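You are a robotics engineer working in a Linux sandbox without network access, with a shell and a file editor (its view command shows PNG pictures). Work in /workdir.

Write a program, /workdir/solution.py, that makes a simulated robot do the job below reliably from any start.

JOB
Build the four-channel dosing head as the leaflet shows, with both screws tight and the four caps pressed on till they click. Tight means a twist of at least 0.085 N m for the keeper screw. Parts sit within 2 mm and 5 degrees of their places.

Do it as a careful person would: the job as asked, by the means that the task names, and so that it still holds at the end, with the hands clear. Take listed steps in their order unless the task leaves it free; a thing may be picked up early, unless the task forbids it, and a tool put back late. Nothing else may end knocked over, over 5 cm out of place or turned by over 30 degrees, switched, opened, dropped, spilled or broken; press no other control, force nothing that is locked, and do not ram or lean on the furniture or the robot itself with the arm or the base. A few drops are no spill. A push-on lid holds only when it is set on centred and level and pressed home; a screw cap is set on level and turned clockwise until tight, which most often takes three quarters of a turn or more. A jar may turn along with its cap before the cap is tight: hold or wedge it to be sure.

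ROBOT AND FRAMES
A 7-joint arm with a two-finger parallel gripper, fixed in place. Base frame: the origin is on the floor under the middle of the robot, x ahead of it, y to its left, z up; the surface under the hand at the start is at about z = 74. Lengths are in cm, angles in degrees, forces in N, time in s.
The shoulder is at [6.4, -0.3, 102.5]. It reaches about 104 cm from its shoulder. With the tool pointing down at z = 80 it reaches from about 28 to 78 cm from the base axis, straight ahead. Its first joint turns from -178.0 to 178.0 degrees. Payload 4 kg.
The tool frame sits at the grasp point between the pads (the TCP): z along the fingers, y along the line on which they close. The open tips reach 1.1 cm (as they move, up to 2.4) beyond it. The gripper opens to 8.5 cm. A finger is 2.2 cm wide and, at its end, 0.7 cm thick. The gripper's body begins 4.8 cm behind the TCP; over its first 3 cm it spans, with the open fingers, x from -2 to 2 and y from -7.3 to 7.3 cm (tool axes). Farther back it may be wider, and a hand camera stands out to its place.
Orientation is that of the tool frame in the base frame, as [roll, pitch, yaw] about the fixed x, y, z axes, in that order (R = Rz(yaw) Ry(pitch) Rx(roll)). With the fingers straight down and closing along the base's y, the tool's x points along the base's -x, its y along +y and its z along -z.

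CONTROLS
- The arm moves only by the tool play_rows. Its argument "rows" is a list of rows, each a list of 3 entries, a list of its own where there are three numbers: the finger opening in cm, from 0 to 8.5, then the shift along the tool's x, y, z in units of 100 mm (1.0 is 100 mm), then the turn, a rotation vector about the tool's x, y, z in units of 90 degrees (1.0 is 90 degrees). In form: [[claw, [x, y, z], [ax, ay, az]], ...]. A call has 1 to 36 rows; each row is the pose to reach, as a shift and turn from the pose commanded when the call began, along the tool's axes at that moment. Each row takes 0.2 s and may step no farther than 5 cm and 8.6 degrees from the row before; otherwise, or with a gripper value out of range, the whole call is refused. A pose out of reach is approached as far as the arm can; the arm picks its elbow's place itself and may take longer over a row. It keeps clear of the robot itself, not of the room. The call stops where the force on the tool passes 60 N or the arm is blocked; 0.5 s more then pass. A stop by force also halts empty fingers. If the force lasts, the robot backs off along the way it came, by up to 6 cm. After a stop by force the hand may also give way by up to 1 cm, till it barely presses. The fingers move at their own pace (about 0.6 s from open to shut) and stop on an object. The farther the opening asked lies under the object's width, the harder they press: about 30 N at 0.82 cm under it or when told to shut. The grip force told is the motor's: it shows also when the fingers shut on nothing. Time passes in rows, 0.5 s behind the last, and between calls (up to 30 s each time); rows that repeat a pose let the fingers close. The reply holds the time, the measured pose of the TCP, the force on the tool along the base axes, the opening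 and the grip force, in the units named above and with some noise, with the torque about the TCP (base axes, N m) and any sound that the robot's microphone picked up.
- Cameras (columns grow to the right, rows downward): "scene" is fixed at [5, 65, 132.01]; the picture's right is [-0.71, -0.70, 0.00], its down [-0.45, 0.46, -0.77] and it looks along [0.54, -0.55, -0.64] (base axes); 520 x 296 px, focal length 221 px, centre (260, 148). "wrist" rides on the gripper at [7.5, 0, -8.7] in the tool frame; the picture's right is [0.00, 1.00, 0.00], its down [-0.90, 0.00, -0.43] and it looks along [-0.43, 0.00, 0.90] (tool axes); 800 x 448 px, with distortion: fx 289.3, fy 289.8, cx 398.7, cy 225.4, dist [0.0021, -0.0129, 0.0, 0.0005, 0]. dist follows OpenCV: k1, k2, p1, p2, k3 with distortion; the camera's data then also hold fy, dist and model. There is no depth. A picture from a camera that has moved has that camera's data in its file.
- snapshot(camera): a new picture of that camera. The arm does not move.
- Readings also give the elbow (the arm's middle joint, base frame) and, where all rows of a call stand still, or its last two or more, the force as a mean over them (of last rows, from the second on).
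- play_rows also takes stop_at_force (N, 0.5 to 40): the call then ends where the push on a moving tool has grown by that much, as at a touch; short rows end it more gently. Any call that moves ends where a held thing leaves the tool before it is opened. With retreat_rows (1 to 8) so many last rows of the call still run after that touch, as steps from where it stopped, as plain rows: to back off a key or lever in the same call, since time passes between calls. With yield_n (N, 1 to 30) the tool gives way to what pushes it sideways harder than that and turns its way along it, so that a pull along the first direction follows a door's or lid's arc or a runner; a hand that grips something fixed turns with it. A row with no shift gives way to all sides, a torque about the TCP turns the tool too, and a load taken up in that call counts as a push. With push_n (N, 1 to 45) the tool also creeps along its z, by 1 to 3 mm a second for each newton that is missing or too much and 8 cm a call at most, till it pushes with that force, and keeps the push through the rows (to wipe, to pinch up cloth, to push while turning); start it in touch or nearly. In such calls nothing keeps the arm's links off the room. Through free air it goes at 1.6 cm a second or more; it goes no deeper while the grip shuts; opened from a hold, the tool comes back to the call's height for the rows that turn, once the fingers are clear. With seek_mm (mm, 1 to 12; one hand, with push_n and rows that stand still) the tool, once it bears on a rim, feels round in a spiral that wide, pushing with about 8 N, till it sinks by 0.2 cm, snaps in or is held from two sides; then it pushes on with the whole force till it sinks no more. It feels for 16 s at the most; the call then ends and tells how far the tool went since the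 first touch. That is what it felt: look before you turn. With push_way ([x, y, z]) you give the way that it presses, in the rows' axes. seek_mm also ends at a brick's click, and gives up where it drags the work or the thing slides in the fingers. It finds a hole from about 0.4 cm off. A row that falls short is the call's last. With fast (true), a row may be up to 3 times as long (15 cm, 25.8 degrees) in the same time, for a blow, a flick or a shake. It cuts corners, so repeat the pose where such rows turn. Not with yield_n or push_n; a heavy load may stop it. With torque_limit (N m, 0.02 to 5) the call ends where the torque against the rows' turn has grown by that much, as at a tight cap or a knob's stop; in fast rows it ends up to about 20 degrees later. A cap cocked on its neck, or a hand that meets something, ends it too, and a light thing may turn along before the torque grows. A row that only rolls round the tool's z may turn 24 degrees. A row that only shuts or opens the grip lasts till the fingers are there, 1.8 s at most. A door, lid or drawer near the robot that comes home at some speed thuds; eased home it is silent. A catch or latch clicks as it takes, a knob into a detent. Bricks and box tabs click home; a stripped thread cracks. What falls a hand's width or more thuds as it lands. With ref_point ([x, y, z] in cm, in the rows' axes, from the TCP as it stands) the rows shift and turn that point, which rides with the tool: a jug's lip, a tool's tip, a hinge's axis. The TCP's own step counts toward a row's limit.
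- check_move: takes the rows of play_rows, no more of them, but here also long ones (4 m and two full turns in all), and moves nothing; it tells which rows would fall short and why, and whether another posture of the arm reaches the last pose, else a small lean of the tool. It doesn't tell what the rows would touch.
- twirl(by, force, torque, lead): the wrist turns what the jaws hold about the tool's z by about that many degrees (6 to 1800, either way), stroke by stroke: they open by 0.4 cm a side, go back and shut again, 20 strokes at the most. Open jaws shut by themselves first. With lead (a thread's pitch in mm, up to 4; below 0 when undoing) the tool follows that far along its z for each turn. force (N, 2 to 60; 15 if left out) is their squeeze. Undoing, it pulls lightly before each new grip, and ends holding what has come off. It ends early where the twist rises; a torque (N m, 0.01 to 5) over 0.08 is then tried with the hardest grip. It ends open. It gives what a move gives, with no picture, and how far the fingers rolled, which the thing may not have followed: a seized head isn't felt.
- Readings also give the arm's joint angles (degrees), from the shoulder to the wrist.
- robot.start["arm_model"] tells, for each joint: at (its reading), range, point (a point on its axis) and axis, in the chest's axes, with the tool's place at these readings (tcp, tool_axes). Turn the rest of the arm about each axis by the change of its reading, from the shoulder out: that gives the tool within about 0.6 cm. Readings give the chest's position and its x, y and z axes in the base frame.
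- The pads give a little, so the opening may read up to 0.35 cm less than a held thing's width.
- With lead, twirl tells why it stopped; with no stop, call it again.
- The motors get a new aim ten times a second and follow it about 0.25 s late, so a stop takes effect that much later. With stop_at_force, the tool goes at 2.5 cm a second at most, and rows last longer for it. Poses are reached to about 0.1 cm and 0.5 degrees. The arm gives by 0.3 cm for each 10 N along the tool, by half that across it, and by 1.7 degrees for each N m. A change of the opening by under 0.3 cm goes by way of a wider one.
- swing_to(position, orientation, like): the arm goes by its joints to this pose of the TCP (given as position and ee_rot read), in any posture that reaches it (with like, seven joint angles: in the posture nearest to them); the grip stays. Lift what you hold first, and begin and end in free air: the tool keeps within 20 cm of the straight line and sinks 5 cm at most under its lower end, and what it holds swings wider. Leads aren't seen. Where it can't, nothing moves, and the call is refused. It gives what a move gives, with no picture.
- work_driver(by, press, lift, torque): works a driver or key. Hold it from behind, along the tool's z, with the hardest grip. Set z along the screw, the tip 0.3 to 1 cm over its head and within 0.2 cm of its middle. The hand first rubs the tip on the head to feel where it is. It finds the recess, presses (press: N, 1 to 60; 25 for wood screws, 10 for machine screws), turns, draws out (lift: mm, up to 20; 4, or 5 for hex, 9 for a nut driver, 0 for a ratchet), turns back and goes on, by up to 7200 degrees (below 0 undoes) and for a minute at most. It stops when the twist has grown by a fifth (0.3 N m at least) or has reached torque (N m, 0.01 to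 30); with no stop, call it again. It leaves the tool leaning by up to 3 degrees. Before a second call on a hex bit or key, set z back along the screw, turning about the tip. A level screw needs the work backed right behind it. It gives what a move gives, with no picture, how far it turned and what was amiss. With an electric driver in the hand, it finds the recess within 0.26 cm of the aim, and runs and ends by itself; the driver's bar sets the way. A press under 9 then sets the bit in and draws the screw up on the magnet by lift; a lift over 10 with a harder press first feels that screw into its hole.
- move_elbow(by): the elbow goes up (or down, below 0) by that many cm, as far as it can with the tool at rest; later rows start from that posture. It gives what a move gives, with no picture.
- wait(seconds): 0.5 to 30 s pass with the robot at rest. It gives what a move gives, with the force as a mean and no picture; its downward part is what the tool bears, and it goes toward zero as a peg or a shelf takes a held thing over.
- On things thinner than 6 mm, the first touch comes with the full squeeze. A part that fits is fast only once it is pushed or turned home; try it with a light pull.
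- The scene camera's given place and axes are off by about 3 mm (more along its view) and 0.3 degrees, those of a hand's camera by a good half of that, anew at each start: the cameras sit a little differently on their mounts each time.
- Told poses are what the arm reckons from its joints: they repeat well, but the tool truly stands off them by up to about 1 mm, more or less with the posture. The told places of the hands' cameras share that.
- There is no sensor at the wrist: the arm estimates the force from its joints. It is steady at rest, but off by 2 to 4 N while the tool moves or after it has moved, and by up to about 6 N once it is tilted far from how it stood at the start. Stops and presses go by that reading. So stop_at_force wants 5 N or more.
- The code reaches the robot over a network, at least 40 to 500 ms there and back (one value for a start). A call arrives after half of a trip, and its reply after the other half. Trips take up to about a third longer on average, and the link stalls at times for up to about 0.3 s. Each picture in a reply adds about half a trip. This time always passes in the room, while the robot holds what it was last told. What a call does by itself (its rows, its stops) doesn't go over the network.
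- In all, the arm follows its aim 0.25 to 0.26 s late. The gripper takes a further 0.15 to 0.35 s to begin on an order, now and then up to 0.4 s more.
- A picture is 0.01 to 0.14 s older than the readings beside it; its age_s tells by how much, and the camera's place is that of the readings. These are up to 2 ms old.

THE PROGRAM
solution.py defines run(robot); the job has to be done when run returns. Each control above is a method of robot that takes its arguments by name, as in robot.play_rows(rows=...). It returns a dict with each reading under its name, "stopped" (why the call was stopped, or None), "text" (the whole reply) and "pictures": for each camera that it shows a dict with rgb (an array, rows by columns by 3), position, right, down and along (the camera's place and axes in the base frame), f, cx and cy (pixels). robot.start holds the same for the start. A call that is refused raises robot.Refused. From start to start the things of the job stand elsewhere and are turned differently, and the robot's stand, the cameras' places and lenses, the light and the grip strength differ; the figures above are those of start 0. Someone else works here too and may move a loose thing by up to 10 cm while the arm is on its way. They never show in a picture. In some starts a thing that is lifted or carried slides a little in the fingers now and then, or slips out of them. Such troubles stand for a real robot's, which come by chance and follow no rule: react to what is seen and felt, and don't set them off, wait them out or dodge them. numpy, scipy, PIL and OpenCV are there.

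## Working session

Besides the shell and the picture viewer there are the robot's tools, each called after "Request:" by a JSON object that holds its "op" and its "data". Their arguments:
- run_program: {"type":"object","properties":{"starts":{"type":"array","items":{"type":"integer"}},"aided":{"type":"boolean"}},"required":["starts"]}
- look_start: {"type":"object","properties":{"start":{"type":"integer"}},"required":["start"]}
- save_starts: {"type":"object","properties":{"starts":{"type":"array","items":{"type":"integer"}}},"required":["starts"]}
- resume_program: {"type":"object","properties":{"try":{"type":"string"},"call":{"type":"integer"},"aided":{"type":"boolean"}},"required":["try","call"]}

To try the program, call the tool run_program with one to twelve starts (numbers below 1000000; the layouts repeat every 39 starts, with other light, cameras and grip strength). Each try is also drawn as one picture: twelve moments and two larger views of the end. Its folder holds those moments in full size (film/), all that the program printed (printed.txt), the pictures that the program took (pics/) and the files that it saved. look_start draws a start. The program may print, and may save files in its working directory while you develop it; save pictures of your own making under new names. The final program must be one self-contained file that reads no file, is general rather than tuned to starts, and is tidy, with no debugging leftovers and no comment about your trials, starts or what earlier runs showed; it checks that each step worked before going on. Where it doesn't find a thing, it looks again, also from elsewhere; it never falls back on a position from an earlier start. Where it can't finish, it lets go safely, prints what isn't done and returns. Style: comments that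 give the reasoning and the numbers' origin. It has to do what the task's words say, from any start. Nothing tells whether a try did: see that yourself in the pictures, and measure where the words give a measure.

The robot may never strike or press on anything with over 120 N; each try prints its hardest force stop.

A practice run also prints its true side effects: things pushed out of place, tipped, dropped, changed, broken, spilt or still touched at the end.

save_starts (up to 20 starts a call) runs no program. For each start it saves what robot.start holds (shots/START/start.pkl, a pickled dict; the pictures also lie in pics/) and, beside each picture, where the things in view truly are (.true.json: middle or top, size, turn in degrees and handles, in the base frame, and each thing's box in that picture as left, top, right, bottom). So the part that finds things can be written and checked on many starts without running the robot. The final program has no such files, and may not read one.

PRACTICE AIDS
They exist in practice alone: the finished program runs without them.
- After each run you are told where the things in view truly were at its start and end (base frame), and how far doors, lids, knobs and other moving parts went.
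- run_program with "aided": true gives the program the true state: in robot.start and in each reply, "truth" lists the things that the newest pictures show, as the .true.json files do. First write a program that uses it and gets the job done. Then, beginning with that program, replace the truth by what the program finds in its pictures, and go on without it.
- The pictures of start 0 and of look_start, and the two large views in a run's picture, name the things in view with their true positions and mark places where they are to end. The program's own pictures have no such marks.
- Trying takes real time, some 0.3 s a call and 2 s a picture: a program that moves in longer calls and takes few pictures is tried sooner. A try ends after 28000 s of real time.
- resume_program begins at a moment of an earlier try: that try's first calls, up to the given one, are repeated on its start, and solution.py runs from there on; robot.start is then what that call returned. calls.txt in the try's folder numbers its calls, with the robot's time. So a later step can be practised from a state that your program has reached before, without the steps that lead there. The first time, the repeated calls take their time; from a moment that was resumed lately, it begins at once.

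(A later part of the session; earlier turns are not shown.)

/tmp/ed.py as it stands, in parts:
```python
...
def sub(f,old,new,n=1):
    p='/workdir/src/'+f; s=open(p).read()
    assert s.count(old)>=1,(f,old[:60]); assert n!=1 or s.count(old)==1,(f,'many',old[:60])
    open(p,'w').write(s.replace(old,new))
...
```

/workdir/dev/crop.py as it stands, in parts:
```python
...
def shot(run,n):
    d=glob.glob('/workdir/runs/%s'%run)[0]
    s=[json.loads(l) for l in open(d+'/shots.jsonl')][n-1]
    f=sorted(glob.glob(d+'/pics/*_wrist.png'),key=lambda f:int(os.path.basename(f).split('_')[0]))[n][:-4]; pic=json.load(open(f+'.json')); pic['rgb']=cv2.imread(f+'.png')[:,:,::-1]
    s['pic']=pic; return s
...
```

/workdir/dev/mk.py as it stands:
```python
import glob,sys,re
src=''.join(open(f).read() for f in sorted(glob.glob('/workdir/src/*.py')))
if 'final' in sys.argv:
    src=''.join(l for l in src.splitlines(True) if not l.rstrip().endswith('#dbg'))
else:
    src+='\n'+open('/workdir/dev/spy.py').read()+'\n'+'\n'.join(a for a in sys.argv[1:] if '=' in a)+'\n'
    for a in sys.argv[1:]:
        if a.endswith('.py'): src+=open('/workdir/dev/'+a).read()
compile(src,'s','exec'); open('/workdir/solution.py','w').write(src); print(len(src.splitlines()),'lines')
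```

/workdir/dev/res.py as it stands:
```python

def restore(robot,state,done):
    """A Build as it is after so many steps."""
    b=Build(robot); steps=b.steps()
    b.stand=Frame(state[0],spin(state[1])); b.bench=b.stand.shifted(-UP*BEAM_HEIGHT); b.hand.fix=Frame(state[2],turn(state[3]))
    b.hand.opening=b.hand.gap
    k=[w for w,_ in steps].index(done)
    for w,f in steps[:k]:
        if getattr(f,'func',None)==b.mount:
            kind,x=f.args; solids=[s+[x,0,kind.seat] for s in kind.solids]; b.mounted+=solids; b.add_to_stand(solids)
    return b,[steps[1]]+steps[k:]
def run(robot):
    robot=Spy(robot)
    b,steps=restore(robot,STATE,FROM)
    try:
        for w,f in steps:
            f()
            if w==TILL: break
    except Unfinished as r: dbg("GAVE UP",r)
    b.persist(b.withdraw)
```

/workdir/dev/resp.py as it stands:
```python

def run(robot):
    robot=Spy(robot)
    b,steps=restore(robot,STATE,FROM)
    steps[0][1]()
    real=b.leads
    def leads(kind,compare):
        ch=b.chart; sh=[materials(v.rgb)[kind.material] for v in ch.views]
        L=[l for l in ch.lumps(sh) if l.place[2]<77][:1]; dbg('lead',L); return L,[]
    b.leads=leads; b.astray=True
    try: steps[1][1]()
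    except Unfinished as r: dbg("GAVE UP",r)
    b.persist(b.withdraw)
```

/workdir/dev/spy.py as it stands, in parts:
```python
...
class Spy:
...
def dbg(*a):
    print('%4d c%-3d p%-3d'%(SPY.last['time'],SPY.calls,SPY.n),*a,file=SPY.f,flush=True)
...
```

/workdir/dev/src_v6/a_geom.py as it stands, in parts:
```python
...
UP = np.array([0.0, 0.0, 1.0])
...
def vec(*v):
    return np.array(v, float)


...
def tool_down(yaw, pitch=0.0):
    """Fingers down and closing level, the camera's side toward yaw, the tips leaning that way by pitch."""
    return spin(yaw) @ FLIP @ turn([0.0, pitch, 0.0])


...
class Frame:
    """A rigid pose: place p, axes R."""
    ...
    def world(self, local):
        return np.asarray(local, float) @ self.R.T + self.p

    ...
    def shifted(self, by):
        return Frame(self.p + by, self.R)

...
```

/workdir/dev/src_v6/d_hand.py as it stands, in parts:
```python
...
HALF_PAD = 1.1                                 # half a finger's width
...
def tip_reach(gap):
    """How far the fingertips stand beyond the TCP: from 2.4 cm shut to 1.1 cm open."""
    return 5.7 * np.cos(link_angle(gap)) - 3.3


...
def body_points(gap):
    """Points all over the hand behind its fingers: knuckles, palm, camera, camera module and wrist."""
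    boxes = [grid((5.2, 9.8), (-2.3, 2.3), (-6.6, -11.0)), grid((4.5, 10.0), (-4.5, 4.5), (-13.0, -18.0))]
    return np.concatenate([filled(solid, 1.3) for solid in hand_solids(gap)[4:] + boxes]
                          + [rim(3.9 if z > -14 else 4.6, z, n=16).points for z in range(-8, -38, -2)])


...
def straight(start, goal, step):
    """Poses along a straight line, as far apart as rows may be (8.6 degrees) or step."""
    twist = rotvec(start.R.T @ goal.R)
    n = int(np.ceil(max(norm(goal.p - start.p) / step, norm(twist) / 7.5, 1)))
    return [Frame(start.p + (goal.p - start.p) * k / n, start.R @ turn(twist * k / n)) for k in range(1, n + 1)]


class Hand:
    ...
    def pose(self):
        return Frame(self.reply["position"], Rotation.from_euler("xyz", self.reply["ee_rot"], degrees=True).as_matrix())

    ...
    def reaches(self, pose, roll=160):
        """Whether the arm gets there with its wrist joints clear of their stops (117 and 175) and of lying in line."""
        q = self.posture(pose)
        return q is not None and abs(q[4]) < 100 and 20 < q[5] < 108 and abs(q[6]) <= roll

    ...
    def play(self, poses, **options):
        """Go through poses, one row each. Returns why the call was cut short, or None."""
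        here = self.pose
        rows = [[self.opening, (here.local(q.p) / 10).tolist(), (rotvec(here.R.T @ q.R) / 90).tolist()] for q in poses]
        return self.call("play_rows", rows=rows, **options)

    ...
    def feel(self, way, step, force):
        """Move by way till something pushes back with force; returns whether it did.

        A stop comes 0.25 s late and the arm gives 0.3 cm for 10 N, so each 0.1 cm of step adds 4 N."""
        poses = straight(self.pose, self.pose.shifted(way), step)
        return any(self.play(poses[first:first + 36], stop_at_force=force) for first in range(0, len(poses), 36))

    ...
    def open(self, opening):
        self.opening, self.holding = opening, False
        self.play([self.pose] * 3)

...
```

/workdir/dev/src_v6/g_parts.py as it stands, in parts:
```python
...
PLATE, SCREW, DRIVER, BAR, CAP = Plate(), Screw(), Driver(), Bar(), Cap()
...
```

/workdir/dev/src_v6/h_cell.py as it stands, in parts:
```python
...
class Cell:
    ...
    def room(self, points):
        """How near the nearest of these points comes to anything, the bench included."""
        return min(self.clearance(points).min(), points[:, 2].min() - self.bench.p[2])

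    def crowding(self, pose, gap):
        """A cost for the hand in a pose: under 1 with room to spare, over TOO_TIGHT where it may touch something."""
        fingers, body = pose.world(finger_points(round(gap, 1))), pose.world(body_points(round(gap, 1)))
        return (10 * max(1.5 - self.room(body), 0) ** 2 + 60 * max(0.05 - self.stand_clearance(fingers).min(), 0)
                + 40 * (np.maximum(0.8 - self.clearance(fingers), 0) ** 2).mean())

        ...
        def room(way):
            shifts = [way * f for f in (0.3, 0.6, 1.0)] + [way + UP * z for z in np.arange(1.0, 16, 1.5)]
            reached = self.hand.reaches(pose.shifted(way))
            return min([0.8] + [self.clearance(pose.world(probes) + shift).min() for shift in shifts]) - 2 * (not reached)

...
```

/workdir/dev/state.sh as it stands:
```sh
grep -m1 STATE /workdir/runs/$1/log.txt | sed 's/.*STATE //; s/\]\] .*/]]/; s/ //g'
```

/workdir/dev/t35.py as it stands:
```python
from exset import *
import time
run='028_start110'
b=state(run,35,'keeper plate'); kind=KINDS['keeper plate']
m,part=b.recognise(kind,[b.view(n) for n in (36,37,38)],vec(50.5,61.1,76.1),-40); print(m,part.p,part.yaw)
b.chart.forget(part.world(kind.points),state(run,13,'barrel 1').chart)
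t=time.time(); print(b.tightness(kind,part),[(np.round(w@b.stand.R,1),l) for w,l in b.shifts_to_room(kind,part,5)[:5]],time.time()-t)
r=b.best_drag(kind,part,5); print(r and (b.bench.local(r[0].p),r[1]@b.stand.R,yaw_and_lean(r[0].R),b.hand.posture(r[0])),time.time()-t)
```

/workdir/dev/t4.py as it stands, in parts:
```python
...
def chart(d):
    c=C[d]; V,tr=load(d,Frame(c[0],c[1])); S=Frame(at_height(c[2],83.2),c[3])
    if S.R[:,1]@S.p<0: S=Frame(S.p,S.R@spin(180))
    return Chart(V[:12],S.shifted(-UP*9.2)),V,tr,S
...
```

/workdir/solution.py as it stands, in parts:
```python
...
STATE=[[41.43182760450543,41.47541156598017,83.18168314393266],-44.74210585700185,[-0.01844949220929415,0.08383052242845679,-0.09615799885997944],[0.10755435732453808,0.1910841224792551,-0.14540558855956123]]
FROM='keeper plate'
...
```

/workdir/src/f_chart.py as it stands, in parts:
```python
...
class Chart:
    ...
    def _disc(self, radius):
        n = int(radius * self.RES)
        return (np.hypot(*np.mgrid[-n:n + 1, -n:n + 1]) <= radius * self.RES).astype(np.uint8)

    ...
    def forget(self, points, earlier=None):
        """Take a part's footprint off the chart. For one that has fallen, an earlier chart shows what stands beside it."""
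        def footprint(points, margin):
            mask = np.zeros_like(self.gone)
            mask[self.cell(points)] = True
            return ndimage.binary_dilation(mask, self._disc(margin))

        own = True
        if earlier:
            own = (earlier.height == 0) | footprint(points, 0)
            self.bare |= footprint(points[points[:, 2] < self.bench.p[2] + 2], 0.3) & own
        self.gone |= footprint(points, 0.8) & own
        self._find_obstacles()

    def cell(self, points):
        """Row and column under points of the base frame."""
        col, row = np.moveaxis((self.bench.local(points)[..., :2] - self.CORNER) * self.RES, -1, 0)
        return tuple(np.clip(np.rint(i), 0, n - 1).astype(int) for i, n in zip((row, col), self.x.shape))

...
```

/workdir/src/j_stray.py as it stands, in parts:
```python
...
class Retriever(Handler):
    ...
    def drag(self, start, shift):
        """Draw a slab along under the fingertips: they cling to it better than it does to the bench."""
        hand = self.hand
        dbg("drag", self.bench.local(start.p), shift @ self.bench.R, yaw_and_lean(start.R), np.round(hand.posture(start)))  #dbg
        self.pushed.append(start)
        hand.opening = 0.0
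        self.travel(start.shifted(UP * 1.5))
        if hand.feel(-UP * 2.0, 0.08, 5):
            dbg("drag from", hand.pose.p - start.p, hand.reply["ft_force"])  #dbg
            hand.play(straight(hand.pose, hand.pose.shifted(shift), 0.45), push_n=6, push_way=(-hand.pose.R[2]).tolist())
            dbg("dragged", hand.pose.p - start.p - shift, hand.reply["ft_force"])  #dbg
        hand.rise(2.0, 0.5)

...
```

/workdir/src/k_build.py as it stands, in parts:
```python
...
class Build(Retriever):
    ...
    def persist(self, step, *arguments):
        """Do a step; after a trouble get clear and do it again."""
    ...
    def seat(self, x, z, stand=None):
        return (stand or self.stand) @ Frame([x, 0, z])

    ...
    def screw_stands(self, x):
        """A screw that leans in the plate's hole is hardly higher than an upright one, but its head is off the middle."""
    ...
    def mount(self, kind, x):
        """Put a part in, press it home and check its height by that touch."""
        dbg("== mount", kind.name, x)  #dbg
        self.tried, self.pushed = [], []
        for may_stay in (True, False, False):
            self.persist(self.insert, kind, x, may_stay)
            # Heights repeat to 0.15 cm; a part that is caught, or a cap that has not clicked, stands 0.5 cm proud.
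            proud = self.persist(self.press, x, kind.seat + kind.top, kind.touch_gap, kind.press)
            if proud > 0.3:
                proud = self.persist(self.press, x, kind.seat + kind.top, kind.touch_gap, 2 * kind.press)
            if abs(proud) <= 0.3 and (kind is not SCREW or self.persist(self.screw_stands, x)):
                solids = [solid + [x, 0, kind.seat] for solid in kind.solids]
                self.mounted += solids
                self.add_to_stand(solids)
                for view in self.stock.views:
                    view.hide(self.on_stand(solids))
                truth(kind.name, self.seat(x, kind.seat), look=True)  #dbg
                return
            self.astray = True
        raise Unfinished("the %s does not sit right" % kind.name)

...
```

```bash
cd /workdir; python - <<'E'
exec(open('/tmp/ed.py').read())
sub('f_chart.py',"""            own = (earlier.height == 0) | footprint(points, 0)
""","""            lay_there = np.mean(earlier.height[self.cell(points)] > 0) > 0.9
            own = (earlier.height == 0) | footprint(points, 0.6 * lay_there)
""")
E
cd dev; sed -e "s/run='028_start110'/run='029_start110'/; s/state(run,35/state(run,16/; s/(36,37,38)/(17,18,19)/; s/state(run,13,'barrel 1')/state(run,8,'keeper plate')/" t35.py > t36.py; grep -m1 STATE ../runs/028_start110/log.txt >> ../runs/029_start110/log.txt; python t36.py; cd ..;  python dev/mk.py res.py resp.py "STATE=$(sh dev/state.sh 028_start110)" "FROM='keeper plate'" "TILL=''"
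```

```text
0.7532785205675938 [50.66 61.44 74.8 ] -39.136048686682145
51.582948235591786 [(array([-0.2, -1. ,  0. ]), 6), (array([ 0.1, -1. ,  0. ]), 6), (array([ 0.4, -0.9,  0. ]), 6), (array([ 0.8, -0.6,  0. ]), 6), (array([ 0.9, -0.4,  0. ]), 6)] 0.31387782096862793
None 2.9932990074157715
2379 lines
```

```bash
cd /workdir/dev; cat >> t36.py <<'E'
point=part.world(kind.holds)[0]; out=[]
for pitch in (0,12,-12,25,-25,40):
  for yaw in range(0,360,30):
    R=tool_down(yaw,pitch); q=Frame(point+UP*.3-R@vec(-np.sign(pitch)*HALF_PAD,0,tip_reach(0)),R)
    if b.hand.reaches(q): out.append((round(b.crowding(q,0.),1),pitch,yaw,round(b.room(q.world(body_points(0.))),1)))
print(sorted(out)[:6])
im=(np.minimum(b.chart.height/6,1)*200).astype(np.uint8); im=cv2.cvtColor(im,cv2.COLOR_GRAY2BGR); im[b.chart.cell(part.world(kind.points))]=(0,200,255)
cv2.imwrite('/workdir/v/a.png',cv2.resize(im[150:250,100:260][::-1],None,fx=5,fy=5,interpolation=cv2.INTER_NEAREST))
E
python t36.py | tail -1; ls ../runs/029_start110/pics | head -4
```

```text
[(np.float64(6.1), 40, 30, np.float64(1.4)), (np.float64(6.2), 40, 90, np.float64(1.2)), (np.float64(7.5), -25, 210, np.float64(1.2)), (np.float64(13.0), 25, 90, np.float64(0.7)), (np.float64(13.3), -25, 270, np.float64(0.7)), (np.float64(14.2), 25, 60, np.float64(0.7))]
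150_wrist.json
150_wrist.png
152_wrist.json
152_wrist.png
```

View /workdir/v/a.png

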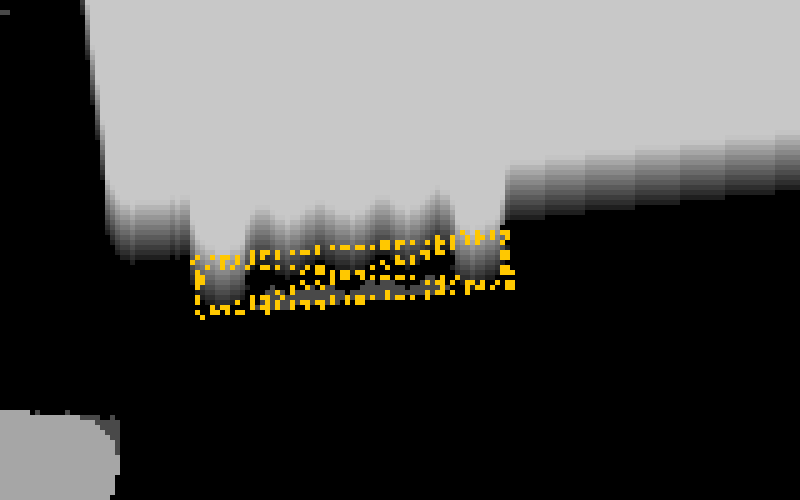

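```bash
cd /workdir; python - <<'E'
exec(open('/tmp/ed.py').read())
sub('f_chart.py',"""            mask[self.cell(points)] = True
            return ndimage.binary_dilation(mask, self._disc(margin))
""","""            mask[self.cell(points)] = True
            solid = ndimage.binary_fill_holes(ndimage.binary_dilation(mask, self._disc(0.5)))
            return ndimage.binary_dilation(mask | ndimage.binary_erosion(solid, self._disc(0.5)), self._disc(margin))
""")
sub('f_chart.py',"> 0) > 0.9\n","> 0) > 0.75\n")
E
cd dev; ls ../runs/029_start110/pics | grep -c wrist.png; wc -l ../runs/029_start110/shots.jsonl; sed -i "s/glob.glob(d+'\/pics\/\*_wrist.png'),key=lambda f:int(os.path.basename(f).split('_')\[0\]))\[n\]/glob.glob(d+'\/pics\/*_wrist.png'),key=lambda f:int(os.path.basename(f).split('_')[0]))[n-(not glob.glob(d+'\/pics\/000_wrist.png'))]/" crop.py; python t36.py; python t35.py
```

```text
44
44 ../runs/029_start110/shots.jsonl
0.8287744072524408 [50.65 61.56 74.58] -39.15500447252558
45.51949556750077 [(array([-0.4, -0.9,  0. ]), 6), (array([-0.2, -1. ,  0. ]), 6), (array([ 0.1, -1. ,  0. ]), 6), (array([ 0.4, -0.9,  0. ]), 6), (array([ 0.6, -0.8,  0. ]), 6)] 0.34760189056396484
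(array([-7.6 , 20.75,  3.21]), array([-2.48, -5.46,  0.  ]), (0.0, array([  0., -25.,   0.])), [62.87034019652268, np.float64(70.84649861582325), 0.0, np.float64(39.68788414817056), 25.711376095782715, 60.10734954957821, -74.01278392026789]) 0.6923251152038574
[(np.float64(0.8), -25, 210, np.float64(1.7)), (np.float64(0.8), -25, 270, np.float64(1.7)), (np.float64(1.0), -25, 180, np.float64(1.3)), (np.float64(1.0), 25, 90, np.float64(1.7)), (np.float64(1.0), 40, 0, np.float64(1.3)), (np.float64(1.3), 25, 60, np.float64(1.6))]
0.8291666666666666 [50.64 61.56 74.58] -39.09677254392568
44.10778102614559 [(array([-0.6, -0.8,  0. ]), 4.5), (array([-0.4, -0.9,  0. ]), 4.5), (array([-0.2, -1. ,  0. ]), 4.5), (array([ 0.1, -1. ,  0. ]), 4.5), (array([ 0.4, -0.9,  0. ]), 4.5)] 0.3316924571990967
(array([-7.6 , 20.75,  3.21]), array([-2.85, -3.48,  0.  ]), (0.0, array([  0., -25.,   0.])), [62.875672121862465, np.float64(70.83593726055103), 0.0, np.float64(39.7087972419216), 25.714673951053765, 60.10018912865724, -74.0231536316969]) 0.6463055610656738
```

```bash
cd /workdir; python dev/mk.py res.py resp.py "STATE=$(sh dev/state.sh 028_start110)" "FROM='keeper plate'" "TILL=''"
```

```text
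2380 lines
```

Request:
{"op": "resume_program", "data": {"try": "028_start110", "call": 116}}

```text
start 110: the program ran to its end; ended at 749 s after 133 calls; force stops 0; side effects: none; picture: runs/030_start110/film.png
truly, at the start (base frame, cm): wide syringe barrel middle [30.8, 67.3, 78.2], turned -49.0 degrees; wide plunger middle [68.5, 31.2, 78.6], turned -68.0 degrees; narrow syringe barrel middle [25.8, 73.0, 78.2], turned -49.0 degrees; narrow syringe barrel middle [28.3, 70.1, 78.2], turned -49.0 degrees; wide syringe barrel middle [33.4, 64.4, 78.2], turned -49.0 degrees; wide plunger middle [70.0, 27.6, 78.6], turned -68.0 degrees; keeper plate middle [14.5, 48.7, 74.3], turned -24.0 degrees; drive bar middle [39.2, 30.2, 75.7], turned -49.0 degrees; retaining cap middle [71.2, 7.7, 74.7], turned 108.0 degrees; retaining cap middle [21.8, 43.5, 74.7], turned 163.0 degrees; retaining cap middle [37.7, 19.2, 74.7], turned 128.0 degrees; retaining cap middle [32.0, 24.9, 74.7], turned -161.0 degrees; keeper screw middle [42.4, 19.4, 75.0], turned -147.0 degrees; plate rest middle [24.4, 56.2, 74.6], turned -45.0 degrees
truly, at the end (base frame, cm): wide syringe barrel middle [44.6, 38.2, 81.0], turned -139.0 degrees; narrow syringe barrel middle [40.3, 42.4, 81.0], turned 27.0 degrees; narrow plunger middle [65.6, 38.2, 78.6], turned -68.0 degrees; narrow syringe barrel middle [42.4, 40.3, 81.0], turned -105.0 degrees; narrow plunger middle [67.1, 34.7, 78.6], turned -68.0 degrees; wide syringe barrel middle [38.2, 44.6, 81.0], turned -63.0 degrees; wide plunger middle [70.0, 27.6, 78.6], turned -68.0 degrees; keeper plate middle [41.4, 41.4, 83.8], turned -45.0 degrees; drive bar middle [39.2, 30.2, 75.7], turned -49.0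 degrees; retaining cap middle [71.2, 7.7, 74.7], turned 108.0 degrees; retaining cap middle [21.8, 43.5, 74.7], turned 163.0 degrees; retaining cap middle [37.7, 19.2, 74.7], turned 128.0 degrees; retaining cap middle [32.0, 24.9, 74.7], turned -161.0 degrees; keeper screw middle [42.4, 19.4, 75.0], turned -147.0 degrees; keeper screw middle [42.5, 13.1, 75.0], turned 56.0 degrees; head stand middle [41.4, 41.4, 81.8], turned -45.0 degrees
Trying again: the keeper plate first had to be shifted out of a tight place
Trying again: the keeper plate first had to be shifted out of a tight place
```

```bash
cd /workdir; cut -c1-200 runs/030_start110/log.txt | head -40
```

```text
 349 c17  p8   == mount keeper plate 0
 383 c34  p16  lead [Lump(vote=0.9995471835136414, place=array([50.45, 61.12, 76.05]), way=-38.89251806853065, size=np.float64(15.4763432405849))]
 403 c40  p19  examined 0.82 3 [50.65 61.56 74.57] [-0.01  0.    1.  ] [0.77 0.82 0.43 0.74 0.  ]
 403 c40  p19  grip None None
 403 c40  p19  drag [-7.6  20.75  3.2 ] [-1.86 -4.1   0.  ] (0.0, array([  0., -25.,   0.])) [ 63.  71.   0.  40.  26.  60. -74.]
 440 c43  p19  TROUBLE the keeper plate first had to be shifted out of a tight place [50.7  61.51 78.77] [71.9, 71.0, 32.3, 40.8, -9.6, 59.3, -59.3]
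 474 c61  p27  lead [Lump(vote=0.9995291829109192, place=array([50.38, 61.12, 76.1 ]), way=-39.23191633122613, size=np.float64(15.467600163591658))]
 494 c67  p30  examined 0.76 3 [50.62 61.5  74.57] [-0.01 -0.    1.  ] [0.75 0.76 0.44 0.67 0.  ]
 494 c67  p30  grip None None
 494 c67  p30  drag [-7.57 20.69  3.2 ] [-1.87 -4.09  0.  ] (29.999999999999993, array([ 12.5 , -21.65,   0.  ])) [ 59.  63.   0.  59.  19.  38. -42.]
 529 c69  p30  drag from [-0.05  0.06 -0.01] [2.1, 1.7, -0.2]
 531 c70  p30  dragged [ 0.26  0.16 -0.02] [5.1, 3.9, 6.3]
 533 c71  p30  TROUBLE the keeper plate first had to be shifted out of a tight place [46.41 59.93 78.43] [70.8, 58.3, 19.5, 69.2, -5.3, 32.8, -29.3]
 566 c89  p38  lead [Lump(vote=0.9996016025543213, place=array([46.48, 59.44, 75.95]), way=-41.350326475790105, size=np.float64(15.532012213139884))]
 595 c96  p41  examined 0.94 3 [46.5  59.86 74.58] [0.01 0.01 1.  ] [0.94 0.94 0.51 0.86 0.43]
 595 c96  p41  grip None None
 595 c96  p41  snatch 0.46 (128.83345630267888, array([9.35, 7.52, 0.  ])) 3.35 [ 0.   0.  -0.3] [ 0.39 -0.49  2.93] [ 51.  73.   0.  32. -12.  73.  82.]
 637 c101 p41  snatched 2.99 [0.5, -1.6, 4.0]
 640 c103 p41  free place [-8.   14.    0.61] [ 50.  67.   0.  45. -13.  66.  84.]
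 648 c105 p41  set down [0.05 0.03 0.16] stopped in row 24: the force on the tool changed by as much as was asked; the commanded pose now lies on the row's line, as far along as the tool got
 676 c114 p44  examined 0.94 3 [45.82 57.04 74.61] [0. 0. 1.] [0.94 0.93 0.29 0.85 0.  ]
 676 c114 p44  grip (180, 0, 0.0) 0.3431440232687321
 709 c117 p45  above 0.99 [45.81 57.02 74.74] [  1.    0.6 -50.9] 
 717 c122 p46  gripped 2.99 [0.02 0.   1.68] [-0.2, 0.3, 0.3]
 718 c123 p46  yaw 0 0.24
 722 c125 p47  stand 0.82 [ 0.04 -0.02  0.  ] -0.03
 731 c127 p47  down 0.09 False 0
 744 c131 p47  pressed -0.02 [-0.1, -0.2, 1.5] False 
```

```bash
cd /workdir; python - <<'E'
exec(open('/tmp/ed.py').read())
sub('j_stray.py',"""        if hand.feel(-UP * 2.0, 0.08, 5):
            dbg("drag from", hand.pose.p - start.p, hand.reply["ft_force"])  #dbg
            hand.play(straight(hand.pose, hand.pose.shifted(shift), 0.45), push_n=6, push_way=(-hand.pose.R[2]).tolist())
            dbg("dragged", hand.pose.p - start.p - shift, hand.reply["ft_force"])  #dbg
""","""        hand.feel(-UP * 2.0, 0.08, 5)
        dbg("drag from", hand.pose.p - start.p, hand.reply["ft_force"])  #dbg
        hand.play(straight(hand.pose, hand.pose.shifted(shift), 0.45), push_n=6, push_way=(-hand.pose.R[2]).tolist())
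        dbg("dragged", hand.pose.p - start.p - shift, hand.reply["ft_force"])  #dbg
""")
E
cat > dev/ress.py <<'E'

def run(robot):
    robot=Spy(robot)
    b,steps=restore(robot,STATE,FROM)
    steps[0][1]()
    real=b.insert
    def once(*a): b.insert=real; b.destination=b.seat(6.9,SCREW.seat)
    b.insert=once
    try: steps[1][1](); dbg('other',b.screw_stands(-6.9))
    except Unfinished as r: dbg("GAVE UP",r)
    b.persist(b.withdraw)
E
python dev/mk.py res.py ress.py "STATE=$(sh dev/state.sh 028_start114)" "FROM='screw 2'" "TILL=''"
```

```text
2378 lines
```

Request:
{"op": "resume_program", "data": {"try": "028_start114", "call": 201}}

```text
start 114: the program ran to its end; ended at 1015 s after 172 calls; force stops 0; side effects: none; picture: runs/031_start114/film.png
truly, at the start (base frame, cm): wide syringe barrel middle [41.0, 58.5, 78.2], turned -61.0 degrees; wide plunger middle [68.9, 30.9, 78.6], turned -46.0 degrees; narrow syringe barrel middle [37.2, 65.1, 78.2], turned -61.0 degrees; narrow plunger middle [63.7, 36.4, 78.6], turned -46.0 degrees; narrow syringe barrel middle [39.1, 61.8, 78.2], turned -61.0 degrees; narrow plunger middle [66.3, 33.6, 78.6], turned -46.0 degrees; wide syringe barrel middle [42.8, 55.2, 78.2], turned -61.0 degrees; wide plunger middle [71.5, 28.1, 78.6], turned -46.0 degrees; keeper plate middle [21.3, 53.8, 75.2], turned 51.0 degrees; drive bar middle [37.6, 29.2, 75.7], turned -27.0 degrees; retaining cap middle [84.1, 26.4, 74.7], turned 64.0 degrees; plate rest middle [27.9, 52.7, 74.6], turned -45.0 degrees; plate rest middle [37.6, 29.2, 74.6], turned -27.0 degrees; barrel holder middle [40.0, 60.1, 76.5], turned -61.0 degrees; head stand middle [44.9, 37.8, 81.8], turned -45.0 degrees
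truly, at the end (base frame, cm): wide syringe barrel middle [41.8, 41.0, 81.0], turned -96.0 degrees; wide plunger middle [68.9, 30.9, 78.6], turned -46.0 degrees; narrow syringe barrel middle [43.9, 38.9, 81.0], turned 31.0 degrees; narrow plunger middle [63.7, 36.4, 78.6], turned -46.0 degrees; narrow syringe barrel middle [46.0, 36.8, 81.0], turned -159.0 degrees; narrow plunger middle [66.3, 33.6, 78.6], turned -46.0 degrees; wide syringe barrel middle [48.1, 34.7, 81.0], turned 170.0 degrees; wide plunger middle [71.5, 28.1, 78.6], turned -46.0 degrees; keeper plate middle [44.9, 37.9, 83.8], turned -45.0 degrees; drive bar middle [37.6, 29.2, 75.7], turned -27.0 degrees; retaining cap middle [57.6, 44.0, 74.7], turned -167.0 degrees; retaining cap middle [70.5, 9.7, 74.7], turned -175.0 degrees; retaining cap middle [60.5, 1.3, 74.7], turned 129.0 degrees; retaining cap middle [84.1, 26.4, 74.7], turned 64.0 degrees; keeper screw middle [49.8, 32.9, 84.2], turned -151.0 degrees; keeper screw middle [40.1, 42.7, 84.2], turned 84.0 degrees
```

```bash
cd /workdir; cut -c1-200 runs/031_start114/log.txt | head -60
```

```text
 575 c17  p8   == mount screw 6.9
 592 c20  p8   pressed 0.06 [0.2, -1.0, 1.6] False 
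 596 c23  p9   stands 0.38 [-0.28  0.06  0.  ]
 627 c40  p17  leads [] 5
 627 c40  p17       ALL set()
 654 c47  p20  examined 0.89 3 [49.52 33.64 85.18] [0. 0. 1.] [ 0.89  0.07  0.12  0.   -0.08]
 654 c47  p20  grip (0, 7, 0.0) 1.4115176266437324
 661 c49  p21  above 0.91 [49.51 33.64 85.18] [  0.   0. -45.] 
 669 c54  p22  gripped 1.01 [0.08 0.   1.64] [0.9, -0.8, 1.4]
 670 c55  p22  yaw 180 1.61
 673 c57  p23  stand 0.96 [-0.06  0.08  0.  ] -0.15
 683 c61  p23  down 0.81 True 0
 692 c62  p23     > play_rows the tool went since the first touch: [-0.03, -0.67, -0.73] / stopped in row 3: it sank and bears again, or is held from two sides; the commanded pose is now the measured 
 692 c62  p23  seek 0.07
 693 c63  p23  down 0.05 False
 707 c67  p23  pressed -0.12 [1.0, -0.5, 3.0] False 
 711 c70  p24  stands 0.22 [ 0.13 -0.07  0.  ]
 742 c87  p32  leads [([50.2, 32.3, 84.7], 0.83), ([24.2, 24.1, 90.0], 0.58), ([50.7, 34.6, 83.6], 0.55), ([51.3, 34.8, 82.3], 0.5)] 5
 742 c87  p32       ALL set()
 769 c94  p35  examined 0.71 3 [50.04 32.47 84.75] [0. 0. 1.] [0.71 0.33 0.2  0.48 0.  ]
 769 c94  p35  grip (170, 26, 0.0) 13.018217208092187
 781 c97  p36  above 0.31 [49.8  32.68 84.75] [  0.    0.  -29.2] 
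 781 c97  p36  snatch 3.42 (-50.00000000000001, array([-38.3 , -32.14,   0.  ])) 0.99 [-0.  -0.  -0.3] [-4.43  5.28  5.79] [  61.   55.    0.   75.   47.   78. -133.]
 805 c101 p36  touched [0.06 0.03 0.1 ]
 806 c102 p36  snatched 1.05 [3.7, -0.3, 2.0]
 814 c104 p36  free place [-2.  11.   2.1] [  68.   70.    0.   59.   53.   71. -125.]
 823 c106 p36  set down [0.02 0.01 0.07] stopped in row 27: the force on the tool changed by as much as was asked; the commanded pose now lies on the row's line, as far along as the tool got
 848 c115 p39  examined 0.81 3 [51.84 48.85 74.7 ] [-0.35  0.92  0.17] [0.   0.81 0.22 0.74 0.17]
 848 c115 p39  snatch 0.0 (110.51305110224177, array([0., 0., 0.])) 1.0 [-0.  -0.  -0.3] [-0. -0.  3.] [47. 65.  0. 49.  0. 66. 64.]
 869 c120 p39  snatched 0.97 [0.3, -1.4, 4.7]
 872 c122 p39  free place [-2.   14.    0.64] [ 46.  68.   0.  43.   0.  70. 105.]
 881 c124 p39  set down [-0.01 -0.01  0.07] stopped in row 26: the force on the tool changed by as much as was asked; the commanded pose now lies on the row's line, as far along as the tool got
 903 c132 p42  examined 0.7 3 [53.42 49.2  74.72] [-0.87  0.46  0.18] [0.   0.7  0.15 0.69 0.  ]
 903 c132 p42  snatch 2.57 (-27.875995252757633, array([-20.04, -37.88,   0.  ])) 1.0 [-0.  -0.  -0.7] [-1.8   0.95  2.2 ] [  65.   70.    0.   54.   47.   67. -116.]
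 923 c137 p42  snatched 0.97 [0.2, -2.5, 5.5]
 926 c139 p42  free place [-5.  14.   2.1] [ 32.  63.   0.  65. -46.  55. -70.]
 937 c141 p42  set down [ 0.01 -0.03  0.08] stopped in row 27: the force on the tool changed by as much as was asked; the commanded pose now lies on the row's line, as far along as the tool got
 957 c149 p45  examined 1.0 3 [51.2  51.49 76.18] [0. 0. 1.] [1.   0.89 0.27 0.52 0.56]
 957 c149 p45  grip (300, 0, 0.0) 0.0005657199881409492
 967 c151 p46  above 1.0 [51.2  51.51 76.17] [  0.    0.  112.3] 
 975 c156 p47  gripped 0.97 [-0.07  0.    1.63] [0.3, -0.9, 0.9]
 977 c157 p47  yaw 0 4.15
 982 c159 p48  stand 0.85 [0.   0.02 0.  ] -0.26
 992 c162 p48  down 0.04 True 0
1004 c166 p48  pressed 0.0 [-0.9, -0.8, 1.7] False 
1008 c169 p49  stands 1.0 [ 0.03 -0.02  0.  ]
1011 c171 p50  stands 1.0 [0.   0.03 0.  ]
1011 c171 p50  other True
```

```bash
cd /workdir; python - <<'E'
exec(open('/tmp/ed.py').read())
sub('k_build.py',"""        for may_stay in (True, False, False):
            self.persist(self.insert, kind, x, may_stay)
""","""        for attempt in range(5):
            self.persist(self.insert, kind, x, attempt == 0)
""")
E
grep -h -A1 "inspected" runs/02[2-6]_*/log.txt | grep TRUE | cut -c15-90 | head -20; grep -h " drive " runs/028_start11[1235]/log.txt | cut -c15-170 | head -50
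```

```text
      TRUE-est [-0.01 -0.01 -0.07] top 90.8 tilt 2 vs 1.0 
      TRUE-est [-0.04  0.05 -0.06] top 96.7 tilt 1 vs 0.6 
      TRUE-est [-0.05  0.02 -0.09] top 96.8 tilt 1 vs 0.9 
      TRUE-est [-0.01 -0.03  0.  ] top 96.8 tilt 1 vs 1.3 
      TRUE-est [-0.02 -0.03 -0.  ] top 96.8 tilt 1 vs 0.7 
      TRUE-est [-0.01  0.03 -0.  ] top 96.7 tilt 0 vs 0.4 
      TRUE-est [-0.    0.06 -0.06] top 90.8 tilt 0 vs 0.6 
      TRUE-est [-0.09 -0.04 -0.1 ] top 88.5 tilt 1 vs 0.5 
      TRUE-est [-0.01 -0.04 -0.21] top 88.3 tilt 0 vs 1.0 
      TRUE-est [-0.05  0.01 -0.05] top 88.5 tilt 0 vs 1.4 
      TRUE-est [-0.04 -0.07 -0.2 ] top 88.3 tilt 0 vs 0.6 
      TRUE-est [-0.03 -0.02 -0.2 ] top 87.7 tilt 1 vs 1.0 
      TRUE-est [-0.06  0.08 -0.21] top 87.0 tilt 1 vs 0.0 
      TRUE-est [ 0.04 -0.06 -0.04] top 87.8 tilt 1 vs 0.3 
      TRUE-est [-0.05  0.02 -0.33] top 87.7 tilt 1 vs 1.1 BIG
      TRUE-est [ 0.14 -0.07  0.08] top 90.9 tilt 1 vs 1.3 
      TRUE-est [ 0.12 -0.05  0.12] top 90.3 tilt 2 vs 1.5 
      TRUE-est [ 0.16 -0.05  0.15] top 90.7 tilt 2 vs 1.6 
      TRUE-est [ 0.16 -0.07  0.01] top 90.9 tilt 1 vs 1.4 
      TRUE-est [ 0.16 -0.06  0.05] top 90.9 tilt 2 vs 1.5 
 drive 6.9 the bit has found no recess 71.0 71.0 [-0.05  0.36 -0.31] [-1.61 -0.36  0.  ] [-44.  29. -35.  92.  20.  65.  92.]
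 drive 6.9 None 427.0 498.0 [-0.34 -0.18 -0.47] [1.45 0.31 0.  ] [-49.  31. -41.  90.  20.  67. -94.]
 drive -6.9 None 594.0 594.0 [-0.29  0.08 -0.12] [ 1.12 -1.28  0.  ] [ -21.   22.  -21.   98.    8.   60. -142.]
 drive -6.9 None 161.0 755.0 [-0.12  0.03  0.72] [-0.46 -1.66  0.  ] [  38.   28.   62.  101.  -27.   66. -174.]
 drive -6.9 None 626.0 755.0 [-0.15  1.75 -0.64] [-0.79 -0.95  0.  ] [  36.   31.   60.   98.  -28.   67. -174.]
 drive -6.9 None 604.0 1359.0 [-0.26 -0.12  0.29] [ 0.36 -0.49  0.  ] [ -16.   21.  -16.   98.    6.   61. -155.]
 drive -6.9 TIGHT 239.0 1598.0 [-0.26 -0.14 -0.61] [ 0.63 -0.68  0.  ] [ -25.   24.  -28.   99.   12.   60. -104.]
 drive -6.9 None -199.0 -199.0 [ 0.03  0.14 -0.54] [-0.72  0.46  0.  ] [-46.  42. -74.  96.  42.  75.  76.]
 drive 6.9 None 291.0 291.0 [-0.2   0.19 -0.16] [-1.19 -1.35  0.  ] [  18.   33.   62.   95.  -30.   69. -174.]
 drive 6.9 TIGHT 539.0 830.0 [ 0.06  0.   -0.56] [-0.53 -0.55  0.  ] [-54.  34. -52.  92.  28.  68. -24.]
 drive -6.9 TIGHT 58.0 58.0 [-0.24 -0.08 -0.57] [-0.41  0.04  0.  ] [  3.  21.   9.  98.  -3.  61. -74.]
 drive 6.9 TIGHT 5.0 5.0 [-0.07 -0.14 -0.58] [ 0.15 -0.85  0.  ] [-21.  24.   2.  93.  -1.  62.  -2.]
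 == mount drive bar 0
 drive 6.9 None 498.0 498.0 [-0.13 -0.34 -0.39] [-0.32  1.17  0.  ] [  9.  46. -39.  64.  27.  80. -19.]
 drive -6.9 the bit has found no recess 0.0 0.0 [ 0.29  0.36 -0.16] [-0.69 -2.01  0.  ] [ 12.  52. -69.  73.  50.  85.  78.]
 drive -6.9 the bit has found no recess 0.0 0.0 [ 0.39  0.41 -0.3 ] [-0.13 -2.64  0.  ] [ 10.  55. -76.  74.  56.  88.  88.]
 drive -6.9 None 504.0 504.0 [0.03 0.34 0.05] [ 2.19 -1.77  0.  ] [  44.   33.    5.   77.   -4.   67. -173.]
 drive -6.9 the bit has found no recess 0.0 504.0 [-0.14 -0.86 -0.11] [-1.6  1.8  0. ] [ 22.  42. -38.  70.  24.  78. -12.]
 drive -6.9 the bit has left its recess 569.0 504.0 [ 0.03  2.04 -1.34] [ 2.9 -0.2  0. ] [  32.   38.  -14.   73.    7.   68. -137.]
 drive -6.9 None 643.0 643.0 [ 0.02  0.04 -0.04] [ 1.86 -1.53  0.  ] [  42.   34.    2.   77.   -2.   67. -174.]
 drive -6.9 TIGHT 87.0 730.0 [-0.25  0.06 -0.79] [1.82 2.15 0.  ] [ 19.  42. -39.  73.  24.  73. -81.]
 drive -6.9 None -199.0 -199.0 [ 0.19  0.17 -0.67] [ 0.43 -2.46  0.  ] [  9.  56. -75.  75.  55.  86. 111.]
 drive 6.9 the bit has found no recess 0.0 0.0 [ 0.4   0.17 -0.23] [ 0.03 -3.21  0.  ] [ -2.  57. -74.  69.  56.  88. 115.]
 drive 6.9 None 261.0 261.0 [-0.05  0.15 -0.28] [ 1.82 -2.26  0.  ] [  31.   37.    9.   72.   -6.   69. -165.]
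 drive 6.9 None 241.0 502.0 [-0.07  0.2  -0.15] [ 1.49 -1.89  0.  ] [  26.   38.   -1.   70.    0.   70. -173.]
 drive 6.9 TIGHT 317.0 819.0 [-0.23 -0.04 -0.81] [1.45 1.81 0.  ] [ 12.  44. -29.  65.  18.  76. -70.]
 drive -6.9 None 211.0 211.0 [0.21 0.36 0.22] [ 1.34 -2.55  0.  ] [  40.   34.   -1.   77.    2.   66. -174.]
 drive -6.9 TIGHT 5.0 216.0 [-0.03 -0.25 -0.65] [-1.7   2.03  0.  ] [ 16.  48. -53.  69.  36.  82. -15.]
 drive 6.9 the bit has found no recess 0.0 0.0 [ 0.23  0.23 -0.62] [-0.42 -2.87  0.  ] [ -1.  56. -71.  69.  54.  86. 110.]
 drive 6.9 TIGHT 5.0 5.0 [-0.08 -0.19 -0.63] [-1.06  2.38  0.  ] [ 21.  43. -13.  63.   9.  78.  -4.]
 == mount drive bar 0
 drive 6.9 None 498.0 498.0 [-0.   -0.35 -0.33] [-2.15  1.68  0.  ] [ 21.  51. -34.  51.  26.  87.  -3.]
 drive -6.9 the bit has found no recess 0.0 0.0 [ 0.05  0.47 -0.28] [ 0.79 -3.51  0.  ] [ 22.  54. -64.  63.  50.  86. 115.]
 drive -6.9 None 596.0 596.0 [-0.18  0.15  0.08] [ 2.7  -0.15  0.  ] [  42.   41.   -6.   63.    3.   74. -142.]
 drive -6.9 None 271.0 867.0 [-0.15  0.08  0.09] [ 2.29 -0.73  0.  ] [  43.   41.   -4.   63.    2.   74. -154.]
 drive -6.9 TIGHT 686.0 1553.0 [-0.25  0.24 -0.9 ] [3.21 0.06 0.  ] [  39.   42.  -12.   64.    6.   72. -133.]
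 drive -6.9 None -198.0 -198.0 [ 0.28 -0.03 -0.57] [-2.28 -1.96  0.  ] [ 28.  52. -49.  59.  39.  84.  58.]
 drive 6.9 None 351.0 351.0 [-0.26  0.3  -0.23] [ 2.21 -0.15  0.  ] [  30.   44.   -4.   57.    1.   77. -146.]
 drive 6.9 None 634.0 985.0 [-0.21  0.34 -0.22] [ 2.74 -1.46  0.  ] [  33.   43.    1.   60.   -3.   74. -149.]
 drive 6.9 TIGHT 87.0 1072.0 [ 0.01 -0.27 -0.72] [-1.79  2.53  0.  ] [ 19.  53. -40.  50.  30.  88. -11.]
 drive -6.9 TIGHT 20.0 20.0 [-0.25 -0.14 -0.64] [0.83 2.88 0.  ] [ 42.  45.  -7.  58.   2.  79. -63.]
 drive 6.9 TIGHT 5.0 5.0 [-0.08 -0.14 -0.59] [-0.99  3.25  0.  ] [ 27.  49. -13.  50.   9.  85.  -7.]
 == mount drive bar 0
 drive 6.9 None 230.0 230.0 [0.18 0.15 0.21] [-1.35 -1.74  0.  ] [  11.   28.   48.   96.  -23.   64. -175.]
 drive 6.9 None 269.0 499.0 [-0.45 -0.05 -0.36] [ 2.23 -0.68  0.  ] [-50.  31. -41.  92.  19.  65. -92.]
 drive -6.9 the bit has found no recess 0.0 0.0 [ 0.22  0.15 -0.35] [-0.51 -0.63  0.  ] [-44.  33. -61.  97.  32.  68.  85.]
 drive -6.9 None 251.0 251.0 [ 0.11  0.26 -0.17] [-0.19 -0.8   0.  ] [  38.   29.   63.  100.  -28.   67. -174.]
 drive -6.9 None 322.0 573.0 [-0.03  0.12  0.06] [-0.37 -1.08  0.  ] [  43.   35.   75.  101.  -35.   72. -174.]
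 drive -6.9 None 271.0 844.0 [ 0.13 -0.15  0.67] [-0.35 -0.96  0.  ] [  42.   32.   72.  100.  -32.   70. -174.]
 drive -6.9 None 291.0 1135.0 [-0.08 -0.09  0.46] [-1.28  0.39  0.  ] [  42.   33.   71.   99.  -32.   72. -174.]
```

```bash
cd /workdir; grep -A1 "inspected" runs/02[2-6]_*/log.txt | grep TRUE | tail -7 | cut -c1-100; python - <<'E'
import json,glob
f=sorted(glob.glob('/workdir/runs/026_*/shots.jsonl'))[0]
for l in open(f):
    s=json.loads(l); t=[t for t in s['truth'] if 'driver' in t['name']]
    if t: print(f,s['n'],t); break
E
grep -h -m3 "inspected\|gripped 1.[78]" runs/028_*/log.txt | grep -v "1\.0 " | cut -c15-100 | head -24
```

```text
runs/026_start27/log.txt-2779 c880 p323      TRUE-est [0.26 0.1  0.2 ] top 90.9 tilt 0 vs 0.5 BIG
runs/026_start27/log.txt-2887 c922 p338      TRUE-est [0.26 0.12 0.18] top 90.9 tilt 3 vs 2.9 BIG
runs/026_start27/log.txt-2921 c932 p339      TRUE-est [0.3  0.11 0.15] top 90.8 tilt 0 vs 0.2 BIG
runs/026_start27/log.txt-3380 c1106 p393      TRUE-est [0.31 0.1  0.11] top 90.7 tilt 1 vs 0.6 BIG
runs/026_start27/log.txt-3418 c1116 p394      TRUE-est [0.22 0.11 0.19] top 90.5 tilt 1 vs 0.9 BIG
runs/026_start9/log.txt- 316 c115 p41       TRUE-est [ 0.13 -0.13  0.11] top 90.8 tilt 2 vs 1.5 
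runs/026_start9/log.txt- 344 c124 p42       TRUE-est [ 0.13 -0.19  0.22] top 90.8 tilt 0 vs 0.4 BIG
/workdir/runs/026_start2/shots.jsonl 2 [{'name': 'green hex driver', 'centre': [46.4, -22.8, 79.7], 'size': [6.0, 1.8, 10.6], 'yaw': 2.0, 'tilt': 1, 'foot_top_z': [74.3, 85.1]}]
 gripped 1.79 [ 0.01 -0.   -0.38] [-1.0, 0.3, 0.5]
 inspected 0.93 [-0.13  0.07 -0.11] [-0.1 -1.3 -0.1]
 gripped 1.79 [ 0.    0.   -0.38] [1.1, 0.2, 1.6]
 inspected 0.77 [-0.13 -0.07 -0.15] [-0.2 -1.6 -1.8]
 gripped 1.8 [-0.01  0.   -0.45] [-0.5, -2.2, 0.9]
 inspected 0.94 [-0.22 -0.03 -0.19] [ 0.1 -1.3  0.4]
 gripped 1.79 [ 0.05 -0.   -0.38] [-1.2, -1.4, 1.0]
 inspected 0.9 [-0.13 -0.06 -0.14] [ 0.2 -1.2 -0.6]
 gripped 1.79 [-0.04 -0.   -0.48] [-0.5, 0.6, 0.7]
 inspected 0.93 [-0.16  0.04 -0.18] [-0.  -1.4  0.1]
 gripped 1.8 [-0.01 -0.   -0.49] [0.3, 0.3, 1.5]
 inspected 0.92 [-0.22 -0.04 -0.18] [ 0.6 -1.4  0.1]
 gripped 1.79 [ 0.01 -0.   -0.36] [0.0, 0.0, 1.1]
 inspected 0.99 [-0.2   0.06 -0.22] [-0.3 -1.5  0.1]
 gripped 1.8 [-0.01  0.   -0.43] [-0.9, 1.1, 0.1]
 inspected 0.85 [-0.17 -0.07 -0.29] [ 0.4 -1.4  0. ]
 gripped 1.8 [-0.05 -0.   -0.41] [-1.9, -1.4, 0.9]
 inspected 0.81 [-0.14 -0.08 -0.35] [ 0.2 -0.9 -0.6]
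```

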